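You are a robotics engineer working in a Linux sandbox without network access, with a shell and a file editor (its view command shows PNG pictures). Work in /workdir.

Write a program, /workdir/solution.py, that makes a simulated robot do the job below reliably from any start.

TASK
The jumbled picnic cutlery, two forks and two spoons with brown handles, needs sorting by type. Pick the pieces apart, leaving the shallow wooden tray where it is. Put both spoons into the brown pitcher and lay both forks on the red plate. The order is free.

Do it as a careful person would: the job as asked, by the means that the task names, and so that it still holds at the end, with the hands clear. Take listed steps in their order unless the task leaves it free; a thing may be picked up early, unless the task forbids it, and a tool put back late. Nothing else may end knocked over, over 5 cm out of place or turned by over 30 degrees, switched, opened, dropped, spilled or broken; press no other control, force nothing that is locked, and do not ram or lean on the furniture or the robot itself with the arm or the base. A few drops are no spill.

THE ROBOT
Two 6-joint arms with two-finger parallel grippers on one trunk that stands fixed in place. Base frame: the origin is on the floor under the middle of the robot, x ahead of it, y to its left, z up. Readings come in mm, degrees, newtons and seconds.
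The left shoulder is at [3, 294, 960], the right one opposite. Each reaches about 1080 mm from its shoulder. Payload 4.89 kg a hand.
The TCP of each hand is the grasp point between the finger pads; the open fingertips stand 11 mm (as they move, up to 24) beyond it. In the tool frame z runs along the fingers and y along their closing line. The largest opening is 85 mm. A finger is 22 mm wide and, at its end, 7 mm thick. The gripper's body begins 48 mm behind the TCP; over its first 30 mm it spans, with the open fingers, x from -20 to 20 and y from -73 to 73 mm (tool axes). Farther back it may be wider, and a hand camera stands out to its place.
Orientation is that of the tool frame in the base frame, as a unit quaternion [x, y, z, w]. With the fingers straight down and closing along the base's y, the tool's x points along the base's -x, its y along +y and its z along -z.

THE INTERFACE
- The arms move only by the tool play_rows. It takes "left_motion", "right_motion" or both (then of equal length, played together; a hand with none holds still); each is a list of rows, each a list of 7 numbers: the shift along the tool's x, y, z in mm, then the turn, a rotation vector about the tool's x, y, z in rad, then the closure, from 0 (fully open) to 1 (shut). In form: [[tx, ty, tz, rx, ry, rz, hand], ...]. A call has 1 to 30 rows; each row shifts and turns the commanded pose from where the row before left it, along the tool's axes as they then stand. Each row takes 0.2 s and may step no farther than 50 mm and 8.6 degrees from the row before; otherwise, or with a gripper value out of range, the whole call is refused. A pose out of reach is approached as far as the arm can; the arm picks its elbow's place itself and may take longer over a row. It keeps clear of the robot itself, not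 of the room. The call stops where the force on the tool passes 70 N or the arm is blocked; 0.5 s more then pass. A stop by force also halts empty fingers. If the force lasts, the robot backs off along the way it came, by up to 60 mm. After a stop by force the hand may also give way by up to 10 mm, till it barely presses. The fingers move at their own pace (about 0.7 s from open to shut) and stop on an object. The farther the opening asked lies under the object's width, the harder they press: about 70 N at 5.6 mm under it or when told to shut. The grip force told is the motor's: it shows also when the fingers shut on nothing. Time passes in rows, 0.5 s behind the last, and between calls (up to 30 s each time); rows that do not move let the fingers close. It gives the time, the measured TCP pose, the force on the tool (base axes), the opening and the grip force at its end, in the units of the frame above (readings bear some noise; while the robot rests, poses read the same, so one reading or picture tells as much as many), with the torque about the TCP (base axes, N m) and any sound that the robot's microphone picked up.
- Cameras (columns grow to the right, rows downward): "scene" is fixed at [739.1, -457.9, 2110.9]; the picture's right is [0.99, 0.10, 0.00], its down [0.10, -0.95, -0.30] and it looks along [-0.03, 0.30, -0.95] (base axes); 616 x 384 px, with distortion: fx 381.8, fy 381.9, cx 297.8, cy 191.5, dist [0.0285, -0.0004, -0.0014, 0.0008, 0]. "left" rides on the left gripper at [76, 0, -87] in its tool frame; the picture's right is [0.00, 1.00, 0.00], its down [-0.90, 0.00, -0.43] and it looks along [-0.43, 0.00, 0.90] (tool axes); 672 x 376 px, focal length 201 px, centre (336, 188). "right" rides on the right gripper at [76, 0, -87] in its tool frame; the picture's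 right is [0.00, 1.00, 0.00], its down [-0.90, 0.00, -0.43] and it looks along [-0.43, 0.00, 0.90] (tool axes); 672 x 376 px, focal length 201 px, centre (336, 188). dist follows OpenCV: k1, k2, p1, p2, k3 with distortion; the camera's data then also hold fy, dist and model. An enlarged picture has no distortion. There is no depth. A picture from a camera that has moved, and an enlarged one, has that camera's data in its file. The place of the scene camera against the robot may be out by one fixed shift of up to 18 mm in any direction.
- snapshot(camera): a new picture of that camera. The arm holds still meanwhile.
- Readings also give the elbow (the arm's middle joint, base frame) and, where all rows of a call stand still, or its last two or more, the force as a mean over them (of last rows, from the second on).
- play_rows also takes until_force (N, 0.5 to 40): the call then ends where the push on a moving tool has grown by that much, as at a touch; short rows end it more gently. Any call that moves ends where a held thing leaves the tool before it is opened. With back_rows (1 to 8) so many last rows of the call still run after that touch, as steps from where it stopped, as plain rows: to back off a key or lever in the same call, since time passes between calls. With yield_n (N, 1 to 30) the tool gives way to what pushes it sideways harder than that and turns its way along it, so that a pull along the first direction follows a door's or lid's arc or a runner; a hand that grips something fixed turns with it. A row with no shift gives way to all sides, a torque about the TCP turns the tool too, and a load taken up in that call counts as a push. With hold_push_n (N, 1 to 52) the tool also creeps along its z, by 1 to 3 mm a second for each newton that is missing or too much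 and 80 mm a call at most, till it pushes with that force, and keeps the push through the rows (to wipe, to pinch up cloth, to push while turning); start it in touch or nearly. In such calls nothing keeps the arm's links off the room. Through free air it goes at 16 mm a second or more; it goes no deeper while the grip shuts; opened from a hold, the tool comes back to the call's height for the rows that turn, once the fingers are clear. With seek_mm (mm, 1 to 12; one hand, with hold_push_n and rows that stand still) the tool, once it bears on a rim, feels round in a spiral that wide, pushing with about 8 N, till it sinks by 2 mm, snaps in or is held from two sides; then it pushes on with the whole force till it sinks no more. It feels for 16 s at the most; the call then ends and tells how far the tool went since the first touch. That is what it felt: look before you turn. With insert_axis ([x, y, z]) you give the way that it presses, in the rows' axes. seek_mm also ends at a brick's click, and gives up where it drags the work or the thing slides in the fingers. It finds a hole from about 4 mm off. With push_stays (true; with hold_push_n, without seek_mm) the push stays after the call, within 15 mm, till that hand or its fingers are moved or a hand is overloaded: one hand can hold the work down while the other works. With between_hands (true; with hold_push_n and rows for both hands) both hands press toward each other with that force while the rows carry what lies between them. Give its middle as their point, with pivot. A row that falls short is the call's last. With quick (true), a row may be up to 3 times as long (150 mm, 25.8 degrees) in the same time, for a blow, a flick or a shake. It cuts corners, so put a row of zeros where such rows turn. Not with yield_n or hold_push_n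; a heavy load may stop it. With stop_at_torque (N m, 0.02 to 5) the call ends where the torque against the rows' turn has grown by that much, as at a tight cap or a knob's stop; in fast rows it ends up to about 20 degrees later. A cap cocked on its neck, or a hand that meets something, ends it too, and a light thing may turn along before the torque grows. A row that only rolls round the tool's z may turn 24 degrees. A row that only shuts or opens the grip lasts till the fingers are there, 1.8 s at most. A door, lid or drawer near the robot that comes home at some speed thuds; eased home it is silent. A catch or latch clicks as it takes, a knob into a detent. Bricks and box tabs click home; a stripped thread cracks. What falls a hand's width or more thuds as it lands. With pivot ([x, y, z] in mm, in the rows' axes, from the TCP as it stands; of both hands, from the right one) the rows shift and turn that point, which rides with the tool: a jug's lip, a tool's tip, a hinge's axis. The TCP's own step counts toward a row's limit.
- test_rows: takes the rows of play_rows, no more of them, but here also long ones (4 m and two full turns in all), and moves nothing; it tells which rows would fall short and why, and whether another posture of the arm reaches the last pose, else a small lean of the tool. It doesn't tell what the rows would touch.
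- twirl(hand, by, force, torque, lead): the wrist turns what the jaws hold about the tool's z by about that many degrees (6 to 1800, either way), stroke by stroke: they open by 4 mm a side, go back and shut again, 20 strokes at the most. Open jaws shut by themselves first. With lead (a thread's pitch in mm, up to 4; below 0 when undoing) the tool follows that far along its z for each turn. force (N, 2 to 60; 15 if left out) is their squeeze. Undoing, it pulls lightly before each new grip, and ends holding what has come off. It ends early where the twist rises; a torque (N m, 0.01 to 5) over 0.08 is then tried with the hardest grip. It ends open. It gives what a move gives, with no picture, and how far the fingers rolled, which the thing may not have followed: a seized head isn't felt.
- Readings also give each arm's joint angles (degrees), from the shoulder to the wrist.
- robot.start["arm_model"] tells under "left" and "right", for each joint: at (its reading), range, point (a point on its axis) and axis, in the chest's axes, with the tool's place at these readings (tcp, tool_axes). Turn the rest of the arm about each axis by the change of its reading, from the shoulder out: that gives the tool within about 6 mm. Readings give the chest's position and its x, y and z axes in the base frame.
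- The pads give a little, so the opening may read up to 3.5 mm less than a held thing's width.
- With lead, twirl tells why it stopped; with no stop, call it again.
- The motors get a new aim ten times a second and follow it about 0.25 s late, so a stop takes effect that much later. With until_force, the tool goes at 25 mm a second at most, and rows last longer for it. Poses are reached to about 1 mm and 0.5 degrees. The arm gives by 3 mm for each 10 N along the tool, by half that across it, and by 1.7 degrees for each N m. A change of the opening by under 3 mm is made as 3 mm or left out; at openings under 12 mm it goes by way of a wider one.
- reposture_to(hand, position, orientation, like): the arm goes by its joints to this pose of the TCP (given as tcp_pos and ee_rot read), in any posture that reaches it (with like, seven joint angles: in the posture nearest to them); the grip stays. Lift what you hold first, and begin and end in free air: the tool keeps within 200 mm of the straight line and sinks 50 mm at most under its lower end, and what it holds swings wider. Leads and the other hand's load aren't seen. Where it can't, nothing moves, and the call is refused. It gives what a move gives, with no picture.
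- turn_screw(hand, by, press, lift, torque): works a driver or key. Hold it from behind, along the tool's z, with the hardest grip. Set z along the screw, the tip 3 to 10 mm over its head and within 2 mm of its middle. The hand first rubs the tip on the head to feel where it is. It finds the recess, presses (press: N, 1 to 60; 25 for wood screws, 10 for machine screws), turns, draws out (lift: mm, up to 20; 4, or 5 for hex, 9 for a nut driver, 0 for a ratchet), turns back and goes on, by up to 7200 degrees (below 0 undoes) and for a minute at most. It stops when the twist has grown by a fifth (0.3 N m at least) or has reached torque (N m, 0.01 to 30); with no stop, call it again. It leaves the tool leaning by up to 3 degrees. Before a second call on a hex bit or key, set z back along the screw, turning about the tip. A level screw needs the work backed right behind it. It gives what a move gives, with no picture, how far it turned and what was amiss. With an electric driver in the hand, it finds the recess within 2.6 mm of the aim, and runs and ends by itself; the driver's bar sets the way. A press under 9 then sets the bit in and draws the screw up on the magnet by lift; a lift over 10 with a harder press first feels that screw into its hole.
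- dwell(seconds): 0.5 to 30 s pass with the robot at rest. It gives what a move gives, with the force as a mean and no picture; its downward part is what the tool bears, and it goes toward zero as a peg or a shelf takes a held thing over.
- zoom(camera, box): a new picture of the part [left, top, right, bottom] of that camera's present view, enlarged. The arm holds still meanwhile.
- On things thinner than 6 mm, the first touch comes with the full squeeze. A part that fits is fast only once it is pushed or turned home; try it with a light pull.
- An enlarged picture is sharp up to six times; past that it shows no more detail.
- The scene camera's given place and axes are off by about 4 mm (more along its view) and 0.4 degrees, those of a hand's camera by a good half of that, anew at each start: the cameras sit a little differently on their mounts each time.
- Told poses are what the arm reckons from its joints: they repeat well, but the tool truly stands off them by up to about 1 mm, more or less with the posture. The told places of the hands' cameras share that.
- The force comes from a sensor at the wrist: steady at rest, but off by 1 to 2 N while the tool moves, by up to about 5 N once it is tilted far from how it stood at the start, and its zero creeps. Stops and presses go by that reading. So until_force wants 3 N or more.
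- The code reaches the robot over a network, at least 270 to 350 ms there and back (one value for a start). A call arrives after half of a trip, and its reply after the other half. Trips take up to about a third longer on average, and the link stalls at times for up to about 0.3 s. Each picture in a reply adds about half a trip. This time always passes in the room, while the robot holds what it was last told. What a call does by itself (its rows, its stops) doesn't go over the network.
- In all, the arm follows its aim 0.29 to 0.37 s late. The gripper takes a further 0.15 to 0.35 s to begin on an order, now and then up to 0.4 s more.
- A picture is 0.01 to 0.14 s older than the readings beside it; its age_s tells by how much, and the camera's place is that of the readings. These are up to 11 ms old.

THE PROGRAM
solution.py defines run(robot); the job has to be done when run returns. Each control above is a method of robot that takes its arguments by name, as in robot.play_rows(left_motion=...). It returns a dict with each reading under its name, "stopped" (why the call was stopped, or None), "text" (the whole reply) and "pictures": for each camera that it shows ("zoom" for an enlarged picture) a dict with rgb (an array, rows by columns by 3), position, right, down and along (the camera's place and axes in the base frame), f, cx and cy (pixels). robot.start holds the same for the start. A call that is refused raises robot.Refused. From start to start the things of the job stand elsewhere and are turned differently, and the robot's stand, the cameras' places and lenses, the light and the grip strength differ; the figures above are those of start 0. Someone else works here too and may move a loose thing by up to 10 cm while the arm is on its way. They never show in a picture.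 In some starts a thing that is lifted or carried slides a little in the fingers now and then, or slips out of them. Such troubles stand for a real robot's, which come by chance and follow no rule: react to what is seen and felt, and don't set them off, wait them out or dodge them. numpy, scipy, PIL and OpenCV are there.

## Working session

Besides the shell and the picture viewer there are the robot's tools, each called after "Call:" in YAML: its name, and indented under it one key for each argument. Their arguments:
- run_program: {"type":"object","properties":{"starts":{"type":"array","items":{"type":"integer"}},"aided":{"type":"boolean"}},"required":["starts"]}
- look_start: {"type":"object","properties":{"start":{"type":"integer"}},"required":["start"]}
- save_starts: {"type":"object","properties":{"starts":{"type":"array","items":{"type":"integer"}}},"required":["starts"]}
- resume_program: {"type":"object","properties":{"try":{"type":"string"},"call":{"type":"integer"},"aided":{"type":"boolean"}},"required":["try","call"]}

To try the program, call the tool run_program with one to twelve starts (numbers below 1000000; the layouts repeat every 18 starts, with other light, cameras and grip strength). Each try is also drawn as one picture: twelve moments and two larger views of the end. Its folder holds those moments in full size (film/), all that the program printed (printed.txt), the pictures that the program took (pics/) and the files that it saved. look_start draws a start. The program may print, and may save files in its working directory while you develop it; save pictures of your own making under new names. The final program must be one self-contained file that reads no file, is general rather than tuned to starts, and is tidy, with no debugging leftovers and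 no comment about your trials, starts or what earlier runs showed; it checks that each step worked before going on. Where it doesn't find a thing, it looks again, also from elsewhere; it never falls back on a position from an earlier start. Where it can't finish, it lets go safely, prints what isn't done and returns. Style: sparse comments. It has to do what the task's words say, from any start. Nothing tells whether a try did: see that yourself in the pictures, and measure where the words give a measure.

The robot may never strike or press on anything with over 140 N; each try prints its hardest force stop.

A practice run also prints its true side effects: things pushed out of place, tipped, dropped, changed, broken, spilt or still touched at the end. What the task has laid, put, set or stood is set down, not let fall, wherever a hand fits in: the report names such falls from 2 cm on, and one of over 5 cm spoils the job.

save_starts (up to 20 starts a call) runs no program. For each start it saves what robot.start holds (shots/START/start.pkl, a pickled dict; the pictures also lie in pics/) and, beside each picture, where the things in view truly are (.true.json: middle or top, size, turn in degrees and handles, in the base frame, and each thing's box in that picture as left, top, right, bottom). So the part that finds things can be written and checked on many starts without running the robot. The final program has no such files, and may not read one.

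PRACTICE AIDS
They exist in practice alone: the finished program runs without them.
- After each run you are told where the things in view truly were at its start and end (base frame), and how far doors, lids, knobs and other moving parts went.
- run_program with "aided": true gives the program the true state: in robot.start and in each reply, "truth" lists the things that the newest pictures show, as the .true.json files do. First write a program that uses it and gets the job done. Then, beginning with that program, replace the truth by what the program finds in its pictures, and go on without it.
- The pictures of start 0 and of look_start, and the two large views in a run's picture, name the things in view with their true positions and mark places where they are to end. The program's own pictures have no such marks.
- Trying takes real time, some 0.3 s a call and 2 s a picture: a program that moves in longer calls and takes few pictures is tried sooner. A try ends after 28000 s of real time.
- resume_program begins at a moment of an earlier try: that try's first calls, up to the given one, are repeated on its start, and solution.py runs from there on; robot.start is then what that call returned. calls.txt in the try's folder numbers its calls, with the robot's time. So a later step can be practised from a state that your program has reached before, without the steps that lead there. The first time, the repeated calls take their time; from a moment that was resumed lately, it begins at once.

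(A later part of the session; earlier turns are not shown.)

```bash
cd /workdir && cat dev/build.sh && cat dev/ed.py && cat dev/p1_vision.py
```

```text
#!/bin/bash
# build.sh [final] | [scenario file]
cd /workdir
cat dev/p1_vision.py dev/p2_arm.py dev/p3_task.py > dev/prog.py
if [ "$1" = final ]; then cp dev/prog.py solution.py; else cat dev/prog.py dev/harness.py $1 > solution.py; fi
python3 -m py_compile solution.py && wc -l dev/prog.py; rm -rf __pycache__
def sub(f,a,b):
    s=open(f).read(); assert s.count(a)==1,(f,a,s.count(a)); open(f,'w').write(s.replace(a,b))
v,a,t='dev/p1_vision.py','dev/p2_arm.py','dev/p3_task.py'
"""Sorts cutlery: two spoons go into the pitcher, two forks onto the plate.

Lengths are in mm and angles in degrees. Things are found by fitting their outlines to picture edges.
"""
from collections import namedtuple
from dataclasses import dataclass, replace
from itertools import product

import cv2
import numpy as np
from scipy import fft
from scipy.spatial.transform import Rotation

UP = np.array([0.0, 0.0, 1.0])

HALF_LENGTH = 95.0
HANDLE_FRONT, HEAD_START = -5.0, 40.0
HANDLE_HALF_WIDTH, HANDLE_HALF_HEIGHT, NECK_HALF_WIDTH = 8.5, 5.5, 3.2
HEAD_HALF_WIDTH = {"spoon": 19.0, "fork": 11.5}
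TRAY_HALF, TRAY_WALL, TRAY_FLOOR = np.array([145.0, 100.0]), 10.0, 10.0
PLATE_RADIUS = 126.5
PLATE_PROFILE = ([74, 92, PLATE_RADIUS, PLATE_RADIUS + 2], [8, 17, 21, 0])
PITCHER_RADIUS, PITCHER_NECK, PITCHER_BELLY, PITCHER_DEPTH = 80.5, 68.0, 90.0, 177.0
RIM_HEIGHT = {"tray": 27.0, "plate": 18.0, "pitcher": 185.0}
CLEARLY_SEEN = 0.7
FULL_OPENING = 85.0
HELD_WIDTHS = (8.0, 23.0)
PAD_CORNER = np.array([-4.0, 0.0, 19.0])


class Trouble(Exception):
    """A step did not work, so the things have to be looked at again."""


# ---------------------------------------------------------------- geometry


def toward(heading):
    return np.array([np.cos(np.radians(heading)), np.sin(np.radians(heading)), 0.0])


def heading_of(vector):
    return float(np.degrees(np.arctan2(vector[1], vector[0])))


def wrapped(angle):
    return (angle + 180) % 360 - 180


def plan_distance(a, b):
    return np.linalg.norm((a - b)[..., :2], axis=-1)


def turn(axis, degrees):
    return Rotation.from_rotvec(np.radians(degrees) * np.asarray(axis, float)).as_matrix()


def angle_between(a, b):
    return float(np.degrees(Rotation.from_matrix(a.T @ b).magnitude()))


def lattice(xs, ys, zs):
    return np.array(list(product(xs, ys, zs)), float)


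def rings(middle, radii):
    return middle + np.multiply.outer(radii, [toward(heading) for heading in range(360)])


def beyond(a, b):
    """Signed distance from a corner-shaped region, given the signed distances from its two faces."""
    return np.hypot(np.maximum(a, 0), np.maximum(b, 0)) + np.minimum(np.maximum(a, b), 0)


@dataclass(eq=False)
class Thing:
    """A piece's frame is at its middle with x toward its head; a vessel's is at the middle of its rim."""
    kind: str
    p: np.ndarray
    R: np.ndarray
    score: float = 0.0

    @property
    def heading(self):
        return heading_of(self.R[:, 0])

    def along(self, distance):
        return self.p + np.multiply.outer(distance, self.R[:, 0])

    def local(self, points):
        return (points - self.p) @ self.R

    def carried(self, p, R):
        """This thing, given in a frame that stands at (p, R)."""
        return replace(self, p=p + R @ self.p, R=R @ self.R)

    def seen_from(self, p, R):
        return replace(self, p=R.T @ (self.p - p), R=R.T @ self.R)


def sections(kind):
    """Start, end, half width and half height of a piece's handle, neck and head."""
    return ((-HALF_LENGTH, HANDLE_FRONT, HANDLE_HALF_WIDTH, HANDLE_HALF_HEIGHT),
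            (HANDLE_FRONT, HEAD_START, NECK_HALF_WIDTH, 1.5),
            (HEAD_START, HALF_LENGTH, HEAD_HALF_WIDTH[kind], 4.0 if kind == "spoon" else 1.5))


def piece_solids(piece, margin=0.0):
    return [piece.p + lattice(np.linspace(start - margin, end + margin, 7), [-wide - margin, wide + margin],
                              [-high, high]) @ piece.R.T for start, end, wide, high in sections(piece.kind)]


def piece_points(piece):
    return np.vstack(piece_solids(piece))


def vessel_solids(tray, pitcher):
    (x, y), thick, heights = TRAY_HALF + 1, TRAY_WALL + 2, (0, TRAY_FLOOR - RIM_HEIGHT["tray"])
    walls = lattice([-x, x], [y, y - thick], heights), lattice([x, x - thick], [-y, y], heights)
    body = np.vstack([rings(pitcher.p - depth * UP, PITCHER_RADIUS) for depth in (0, PITCHER_DEPTH - 20)])
    return [body, *(tray.p + wall * [side, side, 1] @ tray.R.T for wall, side in product(walls, (-1, 1)))]


# ---------------------------------------------------------------- outlines


def straight(a, b, spacing, part=0, half_height=0.0):
    """Outline rows (x, y, z, normal x, normal y, half height, part)."""
    a, b = np.array(a, float), np.array(b, float)
    length = np.linalg.norm(b - a)
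    count = max(2, round(length / spacing))
    normal = np.array([b[1] - a[1], a[0] - b[0]]) / length
    return [[*(a + (b - a) * (i + 0.5) / count), *normal, half_height, part] for i in range(count)]


def oval(middle, a, b, count, part=0, half_height=0.0, gap=0.0):
    rows = []
    for t in np.linspace(gap - np.pi, np.pi - gap, count, endpoint=gap > 0):
        normal = np.array([b * np.cos(t), a * np.sin(t)])
        point = np.add(middle, [a * np.cos(t), b * np.sin(t), 0])
        rows.append([*point, *normal / np.linalg.norm(normal), half_height, part])
    return rows


def bar(x0, x1, y, half_width, spacing, part, half_height):
    return (straight([x0, y - half_width, 0], [x1, y - half_width, 0], spacing, part, half_height)
            + straight([x1, y + half_width, 0], [x0, y + half_width, 0], spacing, part, half_height))


def across(x, y0, y1, part, half_height):
    return straight([x, y0, 0], [x, y1, 0], 2.0, part, half_height)


def rectangle(half):
    corners = [[-half[0], -half[1], 0], [half[0], -half[1], 0], [half[0], half[1], 0], [-half[0], half[1], 0]]
    return [row for i in range(4) for row in straight(corners[i - 1], corners[i], 8.0, part=i)]


def open_finger(side):
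    """The visible edges of one pad, along the tool's y, z and x."""
    inner, outer, tip, root, top = side * FULL_OPENING / 2, side * 50.3, 5.15, -28.0, 13.1
    return (straight([inner, root + 2, top], [inner, tip - 2, top], 2.0, 0)
            + straight([inner, tip - 26, -9.9], [inner, tip - 8, -9.9], 1.5, 1)
            + straight([outer, root + 2, top], [outer, tip - 2, top], 2.0, 2)
            + straight([inner + side, tip, top], [outer - side, tip, top], 0.3, 3)
            + straight([inner + side, root, top], [outer - side, root, top], 0.3, 4))


def make_outlines():
    stem = (bar(-HALF_LENGTH + 3, HANDLE_FRONT - 3, 0, HANDLE_HALF_WIDTH, 3.5, 0, 3.0)
            + bar(HANDLE_FRONT + 2, HEAD_START - 1, 0, NECK_HALF_WIDTH, 3.0, 1, 1.2)
            + across(-HALF_LENGTH, 5, -5, 3, 1.8) + across(HANDLE_FRONT, -5, 5, 3, 1.8))
    bowl = oval([67, 0, 3], 28, HEAD_HALF_WIDTH["spoon"], 50, 2, 1.0, gap=0.25)
    prongs = (bar(41, 57, 0, HEAD_HALF_WIDTH["fork"], 3.0, 2, 1.0)
              + across(HEAD_START, 11, 4, 3, 1.0) + across(HEAD_START, -4, -11, 3, 1.0))
    for y in (-9.9, -3.3, 3.3, 9.9):
        prongs += bar(60, 93, y, 1.7, 7.0, 2, 0.5) + across(HALF_LENGTH - 0.5, y - 1, y + 1, 2, 0.5)
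    for y in (-6.6, 0, 6.6):
        prongs += across(57.5, y - 1, y + 1, 2, 1.0)
    outlines = {
        "spoon": stem + bowl,
        "fork": stem + prongs,
        "tray": rectangle(TRAY_HALF) + rectangle(TRAY_HALF - TRAY_WALL),
        "plate": oval([0, 0, 0], PLATE_RADIUS, PLATE_RADIUS, 120, half_height=1.5),
        "pitcher": oval([0, 0, 0], PITCHER_RADIUS, PITCHER_RADIUS, 100, half_height=1.0),
        "fingers": open_finger(-1) + open_finger(1),
    }
    return {kind: np.array(rows) for kind, rows in outlines.items()}


OUTLINES = make_outlines()


# ---------------------------------------------------------------- pictures


class View:
    def __init__(self, picture):
        self.position = np.array(picture["position"], float)
        self.axes = np.array([picture["right"], picture["down"], picture["along"]], float)
        self.focal = picture["f"]
        self.centre = np.array([picture["cx"], picture["cy"]])
        self.rgb = np.asarray(picture["rgb"], np.float32)
        self.tone = np.log(cv2.GaussianBlur(self.rgb, (0, 0), 0.7) + 14)
        self.clear = np.ones(self.rgb.shape[:2], np.float32)
        self.size = np.array(self.clear.shape[::-1])

    def project(self, points):
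        local = (points - self.position) @ self.axes.T
        return np.clip(local[..., :2] / np.maximum(local[..., 2:], 1.0) * self.focal + self.centre, -9000, 9000)

    def hide(self, solids):
        for corners in solids:
            cv2.fillConvexPoly(self.clear, cv2.convexHull(self.project(corners).astype(np.int32)), 0)

    def sample(self, points, image):
        """Values at a 2-D array of points, and where they can be seen."""
        pixels = (self.project(points) - 0.5).astype(np.float32)
        values = cv2.remap(image, pixels, None, cv2.INTER_LINEAR, borderMode=cv2.BORDER_REPLICATE)
        return values, cv2.remap(self.clear, pixels, None, cv2.INTER_LINEAR) > 0.99

    def pixel_size(self, point):
        return max(float((point - self.position) @ self.axes[2]), 1.0) / self.focal

    def colours(self, points):
        return self.sample(points, cv2.GaussianBlur(self.rgb, (0, 0), 1.5))

    def edge_map(self, middle, half, cell):
        """Edges on the level plane through middle: complex numbers of doubled angle whose size saturates at 1."""
        xs, ys = (np.arange(-h, h + cell / 2, cell) for h in half)
        grid = middle + np.stack(np.meshgrid(xs, ys, [0.0], indexing="ij"), -1)[:, :, 0]
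        blur = np.clip(0.4 * cell / self.pixel_size(middle), 0.3, 6.0)
        tone, seen = self.sample(grid, cv2.GaussianBlur(self.tone, (0, 0), blur))
        gx, gy = (cv2.Sobel(tone, cv2.CV_32F, dx, dy) / 8 for dx, dy in ((0, 1), (1, 0)))
        field = ((gx + 1j * gy) ** 2).sum(-1) / ((gx * gx + gy * gy).sum(-1) + 0.06 ** 2)
        return grid, (field * cv2.erode(seen.astype(np.uint8), np.ones((3, 3)))).astype(np.complex64)


def busiest_level(views, middle, half):
    """The height at which the edges in two views agree best."""
    def agreement(z):
        a, b = (view.edge_map(np.r_[middle[:2], z], half, 4.0)[1] for view in views)
        return (a * b.conj()).real.sum()
    return max(middle[2] + np.arange(-200, 200, 5), key=agreement)


def scan(views, kind, middle, half, cell, headings, most):
    """The best places for a level outline, with its frame within half of middle."""
    outline = OUTLINES[kind]
    parts = outline[:, 6].astype(int)
    shares = 1 / np.bincount(parts)[parts] / (parts.max() + 1)
    margin = np.linalg.norm(outline[:, :2], axis=1).max() + 2 * cell
    grids, fields = zip(*(view.edge_map(middle, np.add(half, margin), cell) for view in views))
    shape = [fft.next_fast_len(n) for n in fields[0].shape]
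    softness = np.exp(-2 * (0.8 * np.pi) ** 2 * np.add.outer(fft.fftfreq(shape[0]) ** 2, fft.fftfreq(shape[1]) ** 2))
    spectrum = fft.fft2(sum(fields) / len(views), shape) * softness.astype(np.float32)
    inner = tuple(slice(int(margin / cell), n - int(margin / cell)) for n in fields[0].shape)
    grid = grids[0][inner]
    best, best_heading = np.full(grid.shape[:2], -1.0), np.zeros(grid.shape[:2])
    for heading in headings:
        spin = np.exp(1j * np.radians(heading))
        spots = (outline[:, 0] + 1j * outline[:, 1]) * spin / cell
        stamp = np.zeros(shape, np.complex64)
        np.add.at(stamp, (np.rint(spots.real).astype(int), np.rint(spots.imag).astype(int)),
                  shares * ((outline[:, 3] + 1j * outline[:, 4]) * spin) ** 2)
        match = fft.ifft2(spectrum * fft.fft2(stamp).conj()).real[inner]
        best_heading[match > best] = heading
        best = np.maximum(best, match)
    found = []
    while len(found) < most and best.max() > 0.12:
        peak = np.unravel_index(best.argmax(), best.shape)
        found.append(Thing(kind, grid[peak], turn(UP, best_heading[peak]), best[peak]))
        best[plan_distance(grid, grid[peak]) < 10] = -1
    return found


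def silhouette(thing, view):
    """Points, normals and tangents of the outline as this view sees it."""
    outline = OUTLINES[thing.kind]
    points = thing.p + outline[:, :3] @ thing.R.T
    normals = outline[:, 3:5] @ thing.R[:, :2].T
    top, sight = thing.R[:, 2], view.position - points
    slant = (normals * sight).sum(1) / np.where(np.abs(sight @ top) < 1, 1, sight @ top)
    points = points - (np.tanh(6 * slant) * outline[:, 5])[:, None] * top
    return points, normals, np.cross(top, normals)


def edge_profiles(thing, view, reach):
    """Offsets across the outline, the edge strength there for each of its points, and which can be seen."""
    points, normals, tangents = silhouette(thing, view)
    step = max(0.6 * view.pixel_size(thing.p), reach / 14, 0.25)
    offsets = step * np.arange(-np.ceil(reach / step) - 1, np.ceil(reach / step) + 1.5)
    line = points[:, None] + offsets[:, None] * normals[:, None]
    tones, seen = zip(*(view.sample(line + k * step * tangents[:, None], view.tone) for k in (-2, 0, 2)))
    mean = sum(tones) / 3
    over = ((mean[:, 2:] - mean[:, :-2]) ** 2).sum(-1)
    beside = (((tones[0] - tones[2]) / 2)[:, 1:-1] ** 2).sum(-1)
    return offsets[1:-1], np.maximum(over - 2 * beside, 0), np.all(seen, axis=(0, 2))


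def support(thing, views):
    """For each part of the outline, the share of its visible points that lie on an edge; middling if it is hidden."""
    outline = OUTLINES[thing.kind]
    parts = outline[:, 6].astype(int)
    hits = counts = 0
    for view in views:
        reach = 0.6 * max(0.01 * np.abs(outline[:, :2]).max(), view.pixel_size(thing.p))
        _, strength, seen = edge_profiles(thing, view, reach)
        peak = strength.max(1)
        hits = hits + np.bincount(parts, seen * peak / (peak + 0.05 ** 2))
        counts = counts + np.bincount(parts, seen)
    missing = np.maximum(0.3 * np.bincount(parts) - counts, 0)
    return (hits + 0.42 * missing) / (counts + missing)


def rating(thing, views):
    parts = support(thing, views)
    return float(parts.mean() + parts.min()) / 2


def fit(thing, views, give, widths=(4.0, 2.5, 1.5, 1.0, 0.7)):
    """Draws the outline onto the edges; give is the leeway along, then about, the thing's own axes."""
    stiffness = 1 / (np.r_[give[:3], np.radians(give[3:])] + 1e-4) ** 2
    moved = np.zeros(6)
    for width in np.repeat(widths, 3):
        normal_matrix, pull = np.diag(stiffness), -stiffness * moved
        for view in views:
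            sigma = max(width, 0.8 * view.pixel_size(thing.p))
            points, normals, tangents = silhouette(thing, view)
            offsets, strength, seen = edge_profiles(thing, view, 2.5 * sigma)
            peak = strength.max(1, keepdims=True)
            votes = (strength / (peak + 0.05 ** 2)) ** 1.5 * np.exp(-0.5 * (offsets / sigma) ** 2)
            miss = votes @ offsets / (votes.sum(1) + 1e-6)
            sheet = np.cross(points - view.position, tangents)
            gain = sheet / ((sheet * normals).sum(1, keepdims=True) + 1e-6)
            usable = seen & (np.linalg.norm(gain, axis=1) < 4)
            weight = usable * votes.max(1) / (sigma + view.pixel_size(thing.p)) ** 2
            jacobian = np.hstack([gain @ thing.R, np.cross(points - thing.p, gain) @ thing.R])
            normal_matrix = normal_matrix + jacobian.T @ (weight[:, None] * jacobian)
            pull = pull + jacobian.T @ (weight * miss)
        change = np.linalg.solve(normal_matrix, pull)
        moved += change
        spin = Rotation.from_rotvec(change[3:]).as_matrix()
        thing = replace(thing, p=thing.p + thing.R @ change[:3], R=thing.R @ spin)
    return replace(thing, score=rating(thing, views))


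def best_first(things):
    return sorted(things, key=lambda thing: -thing.score)


def has_its_colour(vessel, views):
    """The plate is red and the pitcher's mouth is dark, but for glare."""
    for view in views:
        rgb, seen = view.colours(rings(vessel.p, np.arange(20, 70, 10)))
        red, green, blue = rgb[seen].T
        fitting = {"tray": red >= 0, "plate": red > 0.85 * (green + blue), "pitcher": green < 60}[vessel.kind]
        if fitting.sum() > 0.2 * len(red):
            return True
    return False


def find_vessel(kind, views, counter, half, rises=(0.0,)):
    """The tray, plate or pitcher near a point on the counter, or None. Rises are tried where its height is unsure."""
    headings = np.arange(-90, 90, 3) if kind == "tray" else [0.0]
    middles = (counter + (RIM_HEIGHT[kind] + rise) * UP for rise in rises)
    rough = [thing for middle in middles for thing in scan(views, kind, middle, half, 3.5, headings, 3)]
    rough = best_first(thing for thing in rough if has_its_colour(thing, views))[:4]
    give = [10, 10, 10 if len(rises) > 1 else 0, 0, 0, 4 if kind == "tray" else 0]
    found = best_first(fit(thing, views, give, (4, 3, 2, 1.5)) for thing in rough)
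    if found and kind == "tray":
        # The inner edge of a wall is easily taken for the outer one.
        shifts = lattice([-TRAY_WALL, 0, TRAY_WALL], [-TRAY_WALL, 0, TRAY_WALL], [0]) @ found[0].R.T
        found = best_first(fit(replace(found[0], p=found[0].p + shift), views, give, (2, 1.5)) for shift in shifts)
    return found[0] if found and found[0].score > 0.6 else None


def same_place(a, b):
    """Whether two pieces lie in line, and largely over one another."""
    ahead, aside, _ = a.local(b.along(np.array([-50, 50]))).T
    return np.abs(aside).max() < 11 and abs(ahead.mean()) < 130


def guess_pieces(views, middle, half):
    for kind, (view, other) in product(HEAD_HALF_WIDTH, (views, views[::-1])):
        for rough in scan([view], kind, middle, half, 2.0, np.arange(0, 360, 3), 5):
            ray = (rough.p - view.position) / (rough.p - view.position)[2]
            heights = (replace(rough, p=rough.p + rise * ray) for rise in np.arange(-18, 22, 4))
            rough = max(heights, key=lambda piece: support(piece, [other]).mean())
            yield fit(rough, views, [6, 6, 6, 10, 8, 5], (3, 2, 1.5, 1))


def polish(piece, views):
    """Fits again from poses round about, since shadows and tines hold an outline in wrong places."""
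    starts = [piece]
    for view, depth in product(views, (-8, 8)):
        ray = piece.p - view.position
        starts.append(replace(piece, p=piece.p + depth * ray / np.linalg.norm(ray)))
    for end, spin in product(piece.along(np.array([-70, 70])), (turn(UP, -4), turn(UP, 4))):
        starts.append(replace(piece, p=end + spin @ (piece.p - end), R=spin @ piece.R))
    return best_first(fit(start, views, [4, 4, 4, 5, 4, 3], (2, 1.5, 1)) for start in starts)[0]


def find_pieces(views, middle, half, vessels):
    """Spoons and forks near middle, from a pair of views. What is known already is hidden in them from the rest."""
    for view in views:
        view.hide(vessel_solids(vessels["tray"], vessels["pitcher"]))
    pieces, guesses = [], []
    for least in (CLEARLY_SEEN, 0.56):
        guesses += guess_pieces(views, middle, half)
        while True:
            guesses = best_first(replace(guess, score=rating(guess, views)) for guess in guesses
                                 if not any(same_place(piece, guess) for piece in pieces))
            if not guesses or guesses[0].score < least:
                break
            pieces.append(polish(guesses.pop(0), views))
            for view in views:
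                view.hide(piece_solids(pieces[-1], margin=1))
    return pieces


def find_held(held, view, pivot, axis):
    """A held piece, which may have slid and swung about this axis; as it was, if it can't be made out."""
    def scored(piece, bonus=0.0):
        return replace(piece, score=support(piece, [view]).mean() + bonus)

    def fitted(piece):
        return fit(piece, [view], [4, 2, 1, 0, 4, 2], (3, 2, 1.2, 0.7))

    near, spins = fitted(held), [turn(axis, swing) for swing in range(-30, 31, 3)]
    guesses = best_first(scored(Thing(held.kind, pivot + spin @ (near.along(slide) - pivot), spin @ near.R))
                         for spin, slide in product(spins, range(-12, 13, 3)))
    seen = best_first([scored(near, 0.03), *(scored(fitted(guess)) for guess in guesses[:4])])[0]
    return seen if support(seen, [view])[1:3].min() > 0.6 else held


def find_leaning(view, pitcher):
    """The spoons that lean in the pitcher, whose handles show bright against its dark inside."""
    floor = pitcher.p - PITCHER_DEPTH * UP
    tips = floor + lattice(range(-64, 65, 8), range(-64, 65, 8), [0])
    tips, tops = tips[plan_distance(tips, floor) < PITCHER_NECK], rings(floor, PITCHER_NECK)[::3]
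    axes = (tips[:, None] - tops).reshape(-1, 3) / (2 * HALF_LENGTH)
    axes[:, 2] = -np.sqrt(1 - (axes ** 2).sum(1))
    middles = np.repeat(tips, len(tops), axis=0) - HALF_LENGTH * axes
    sides = np.cross(view.position - middles, axes)
    sides /= np.linalg.norm(sides, axis=1, keepdims=True)
    warmth = np.log(np.maximum(cv2.GaussianBlur(view.rgb, (0, 0), 1.5) @ np.float32([1, 0.5, -1.3]), 0) + 12)

    def stripe(ahead, aside):
        points = middles[:, None] + np.multiply.outer(axes, ahead).swapaxes(1, 2) + aside * sides[:, None]
        return view.sample(points, warmth)

    spoons, handle = [], np.linspace(5 - HALF_LENGTH, HANDLE_FRONT - 5, 9)
    while len(spoons) < 2:
        (left, seen_left), (right, seen_right) = (stripe(handle, aside) for aside in (-5, 5))
        beside = np.minimum(*(stripe(handle, aside)[0] for aside in (-13, 13)))
        ahead = np.maximum(*(stripe([HANDLE_FRONT + 12], aside)[0] for aside in (-7, 7)))
        bright = np.minimum(left, right)
        scores = (np.clip(bright - beside, 0, 0.6) * (seen_left & seen_right)).mean(1) / 0.6
        best = np.argmax(scores + 0.3 * np.clip(bright[:, -1] - ahead[:, 0], 0, 0.6))
        if scores[best] < 0.75:
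            break
        R = np.column_stack([axes[best], sides[best], np.cross(axes[best], sides[best])])
        spoons.append(Thing("spoon", middles[best], R, scores[best]))
        view.hide(piece_solids(spoons[-1], margin=1)[:1])
    return spoons
```

```bash
cd /workdir && cat dev/p2_arm.py
```

```text
# ---------------------------------------------------------------- arms


def tool(heading, lean):
    """Tool axes with the camera on the side of heading and the fingers leaning that way."""
    return turn(UP, heading) @ turn([0, 1, 0], -lean) @ np.diag([1.0, -1.0, -1.0])


def finger_reach(opening):
    """How far the fingertips stand beyond the TCP."""
    return np.interp(opening, [0, 20, 30, 45, 65, 85], [24, 24, 23.3, 21.5, 17.5, 11])


def hand_solids(opening):
    """Convex solids, in the tool frame, that cover the hand in its own camera's picture."""
    gap, tip = opening / 2, finger_reach(opening)
    solids = [lattice([-38, 38], [-40, 40], [-90, -62]), lattice([-22, 22], [-30, 30], [-70, -46])]
    for side in (-1, 1):
        solids.append(np.vstack([lattice([-12, 12], [side * (gap - 0.5), side * (gap + 9)], [tip + 1]),
                                 lattice([-12, 12], [side * (gap - 0.5), side * (gap + 18)], [tip - 38])]))
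        solids.append(np.vstack([lattice([-15, 15], [side * (gap - 1), side * (gap + 22)], [tip - 50, tip - 34]),
                                 lattice([-21, 21], [side * 4, side * 78], [-85, -62])]))
    return solids


def hand_points(opening):
    """Points on the fingers, body, wrist and camera, in the tool frame."""
    gap, tip = opening / 2, finger_reach(opening)
    fingers = [lattice(np.linspace(-11, 11, 5), side * np.linspace(gap, gap + 7 + back / 5, 3), [tip - back])
               for side, back in product((-1, 1), (0, 5, 10, 16, 24, 38))]
    links = [lattice([-14, 14], np.linspace(-1, 1, 7) * min(gap + 16 + back / 2, 73), [-back])
             for back in (29, 48, 65, 82)]
    return np.vstack([*fingers, *links, lattice([-20, 20], [-gap - 10, 0, gap + 10], [-40, -60, -80]),
                      lattice([-40, 0, 40], [-40, 0, 40], range(-102, -300, -26)),
                      lattice([-55, 65, 90], [-17, 17], [-87, -122]), lattice([100], [-13, 13], [-109])])


class Kinematics:
    ELBOW_UP = (20, 40, 70, 140, 90)

    def __init__(self, start, side):
        model = start["arm_model"][side]
        chest, origin = np.array(start["chest axes"], float), np.array(start["chest position"], float)
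        self.moving = np.linalg.norm(model["axis"], axis=1) > 0.5
        self.zero, self.limits, points, axes = (np.array(model[key], float)[self.moving]
                                                for key in ("at", "range", "point", "axis"))
        self.points = origin + points @ chest
        self.axes = axes @ chest / np.linalg.norm(axes, axis=1, keepdims=True)
        self.tcp, self.tool_axes = origin + model["tcp"] @ chest, (model["tool_axes"] @ chest).T

    def forward(self, joints):
        """Position and axes of the tool, and a point on and the direction of each joint's axis."""
        turns = Rotation.from_rotvec(self.axes * np.radians(joints - self.zero)[:, None]).as_matrix()
        R, shift, points, axes = np.eye(3), np.zeros(3), [], []
        for point, axis, step in zip(self.points, self.axes, turns):
            points.append(R @ point + shift)
            axes.append(R @ axis)
            R, shift = R @ step, shift + R @ (point - step @ point)
        return R @ self.tcp + shift, R @ self.tool_axes, np.array(points), np.array(axes)

    def solve(self, p, R):
        """Joint angles for this pose with the elbow up and well within all limits, or None."""
        joints = min((np.array([*self.ELBOW_UP, roll], float) for roll in (-90, 0, 90, 180)),
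                     key=lambda seed: angle_between(self.forward(seed)[1], R))
        for _ in range(40):
            at, axes_at, points, axes = self.forward(joints)
            error = np.r_[p - at, 300 * Rotation.from_matrix(R @ axes_at.T).as_rotvec()]
            if np.linalg.norm(error) < 0.5:
                joints[5] = wrapped(joints[5])
                within = np.all((joints > self.limits[:, 0] + 4) & (joints < self.limits[:, 1] - 4))
                return joints if within and joints[2] > 14 and 25 < joints[4] < 155 else None
            jacobian = np.vstack([np.cross(axes, at - points).T, 300 * axes.T])
            step = np.degrees(np.linalg.solve(jacobian.T @ jacobian + 25 * np.eye(6), jacobian.T @ error))
            joints += step * min(1, 20 / np.abs(step).max())
        return None


class Arm:
    def __init__(self, robot, side):
        self.robot, self.side = robot, side
        self.outward = 1 if side == "left" else -1
        self.kinematics = Kinematics(robot.start, side)
        self.shoulder = self.kinematics.points[0]
        self.opening = FULL_OPENING
        self.load = None
        self.read(robot.start)
        self.first_pose, self.first_view = (self.p, self.R), View(robot.start["pictures"][side])
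        self.mount_errors = []

    def read(self, reply):
        self.p = np.array(reply[f"{self.side}_tcp_pos"], float)
        self.R = Rotation.from_quat(reply[f"{self.side}_ee_rot"]).as_matrix()
        self.joints = np.array(reply[f"{self.side}_joint angles"], float)[self.kinematics.moving]
        self.width = reply[f"{self.side}_width"]

    def bearing(self, point):
        return heading_of(point - self.shoulder)

    def reaches(self, p, R, rises=(0,)):
        return all(self.kinematics.solve(p + rise * UP, R) is not None for rise in rises)

    def body(self, p, R, opening=None):
        """Points on the hand and its load at this pose."""
        points = hand_points(self.width if opening is None else opening)
        return p + (np.vstack([points, piece_points(self.load)]) if self.load else points) @ R.T

    def play(self, rows, **options):
        closure = 1 - self.opening / FULL_OPENING
        rows = [[*map(float, row), float(closure)] for row in rows]
        reply = self.robot.play_rows(**{f"{self.side}_motion": rows}, **options)
        self.read(reply)
        if self.load and self.width < HELD_WIDTHS[0]:
            raise Trouble(f"the {self.load.kind} left the fingers")
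        return reply["stopped"]

    def open_to(self, opening, pause=1):
        self.opening = opening
        self.play(np.zeros((pause, 6)))

    def follow(self, poses, stride=45.0, **options):
        """Moves through the poses. With until_force, returns whether something was touched."""
        steps, p, R = [], self.p, self.R
        for next_p, next_R in poses:
            spin = Rotation.from_matrix(R.T @ next_R).as_rotvec()
            count = int(max(np.linalg.norm(next_p - p) / stride, np.degrees(np.linalg.norm(spin)) / 7.0)) + 1
            steps += [(p + (next_p - p) * share, R @ Rotation.from_rotvec(spin * share).as_matrix())
                      for share in np.arange(1, count + 1) / count]
            p, R = next_p, next_R
        for first in range(0, len(steps), 30):
            rows, p, R = [], self.p, self.R
            for next_p, next_R in steps[first:first + 30]:
                rows.append([*(next_p - p) @ R, *Rotation.from_matrix(R.T @ next_R).as_rotvec()])
                p, R = next_p, next_R
            stopped = self.play(rows, **options)
            if stopped and "until_force" in options:
                return True
            arrived = np.linalg.norm(self.p - p) < 4.5 and angle_between(self.R, R) < 1.5
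            if stopped or not (arrived or "hold_push_n" in options):
                raise Trouble(f"the {self.side} arm did not get where it was sent")
        return False

    def shift(self, offset, stride=45.0, **options):
        return self.follow([(self.p + offset, self.R)], stride, **options)

    def turning(self, p, R):
        """The tool's axes on the way to a pose, turning the way round that the joints allow."""
        goal = self.kinematics.solve(p, R)
        if goal is None:
            raise Trouble(f"a place is out of the {self.side} arm's reach")
        count = int(max(np.linalg.norm(p - self.p) / 40, np.abs(goal - self.joints).max() / 6)) + 1
        between = np.linspace(self.joints, goal, count + 1)[1:-1]
        return [self.R, *(self.kinematics.forward(joints)[1] for joints in between), R]

    def camera_place(self):
        p, R = self.first_pose
        return (self.first_view.position - p) @ R

    def view_of(self, picture, hide_load=True):
        view = View(picture)
        if self.mount_errors:
            view.position -= self.R @ np.median(self.mount_errors, axis=0)
        view.hide(self.p + solid @ self.R.T for solid in hand_solids(self.width))
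        if self.load and hide_load:
            view.hide(piece_solids(self.load.carried(self.p, self.R), margin=3))
        return view

    def look_around(self):
        """The whole picture. The open fingers in it tell how the camera really sits on its mount."""
        picture = self.robot.snapshot(camera=self.side)["pictures"][self.side]
        if self.width > FULL_OPENING - 1:
            fingers = Thing("fingers", self.p, self.R[:, [1, 2, 0]])
            fingers = fit(fingers, [View(picture)], [5, 5, 5, 0, 0, 0], (3, 2, 1.2, 0.8, 0.5))
            if fingers.score > 0.4:
                self.mount_errors.append((fingers.p - self.p) @ self.R)
        return self.view_of(picture)

    def look_at(self, points, hide_load=True):
        """An enlarged picture that shows these points."""
        p, R = self.first_pose
        pixels, size = self.first_view.project(p + (points - self.p) @ self.R @ R.T), self.first_view.size
        low = np.clip(pixels.min(0) - 4, 0, size - 60)
        high = np.clip(pixels.max(0) + 4, low + 60, size)
        reply = self.robot.zoom(camera=self.side, box=[int(edge) for edge in (*low, *high)])
        return self.view_of(reply["pictures"]["zoom"], hide_load)

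    def take(self, piece):
        """Notes the piece as held, squared up between the pads."""
        load = piece.seen_from(self.p, self.R)
        pitch = np.degrees(np.arctan2(-load.R[2, 0], load.R[0, 0]))
        R = turn([0, 1, 0], pitch) @ turn([1, 0, 0], 180 if load.R[1, 1] < 0 else 0)
        self.load = Thing(piece.kind, load.p * [1, 0, 1], R)

    def check_load(self):
        """Finds how the held piece sits in the fingers, where it may have slid."""
        self.open_to(0)
        held = self.load.carried(self.p, self.R)
        view = self.look_at(np.vstack([held.along(np.array([-40, 130])), self.p + 30 * self.R[:, 1]]), hide_load=False)
        self.load = find_held(held, view, self.p + self.R @ PAD_CORNER, self.R[:, 1]).seen_from(self.p, self.R)
```

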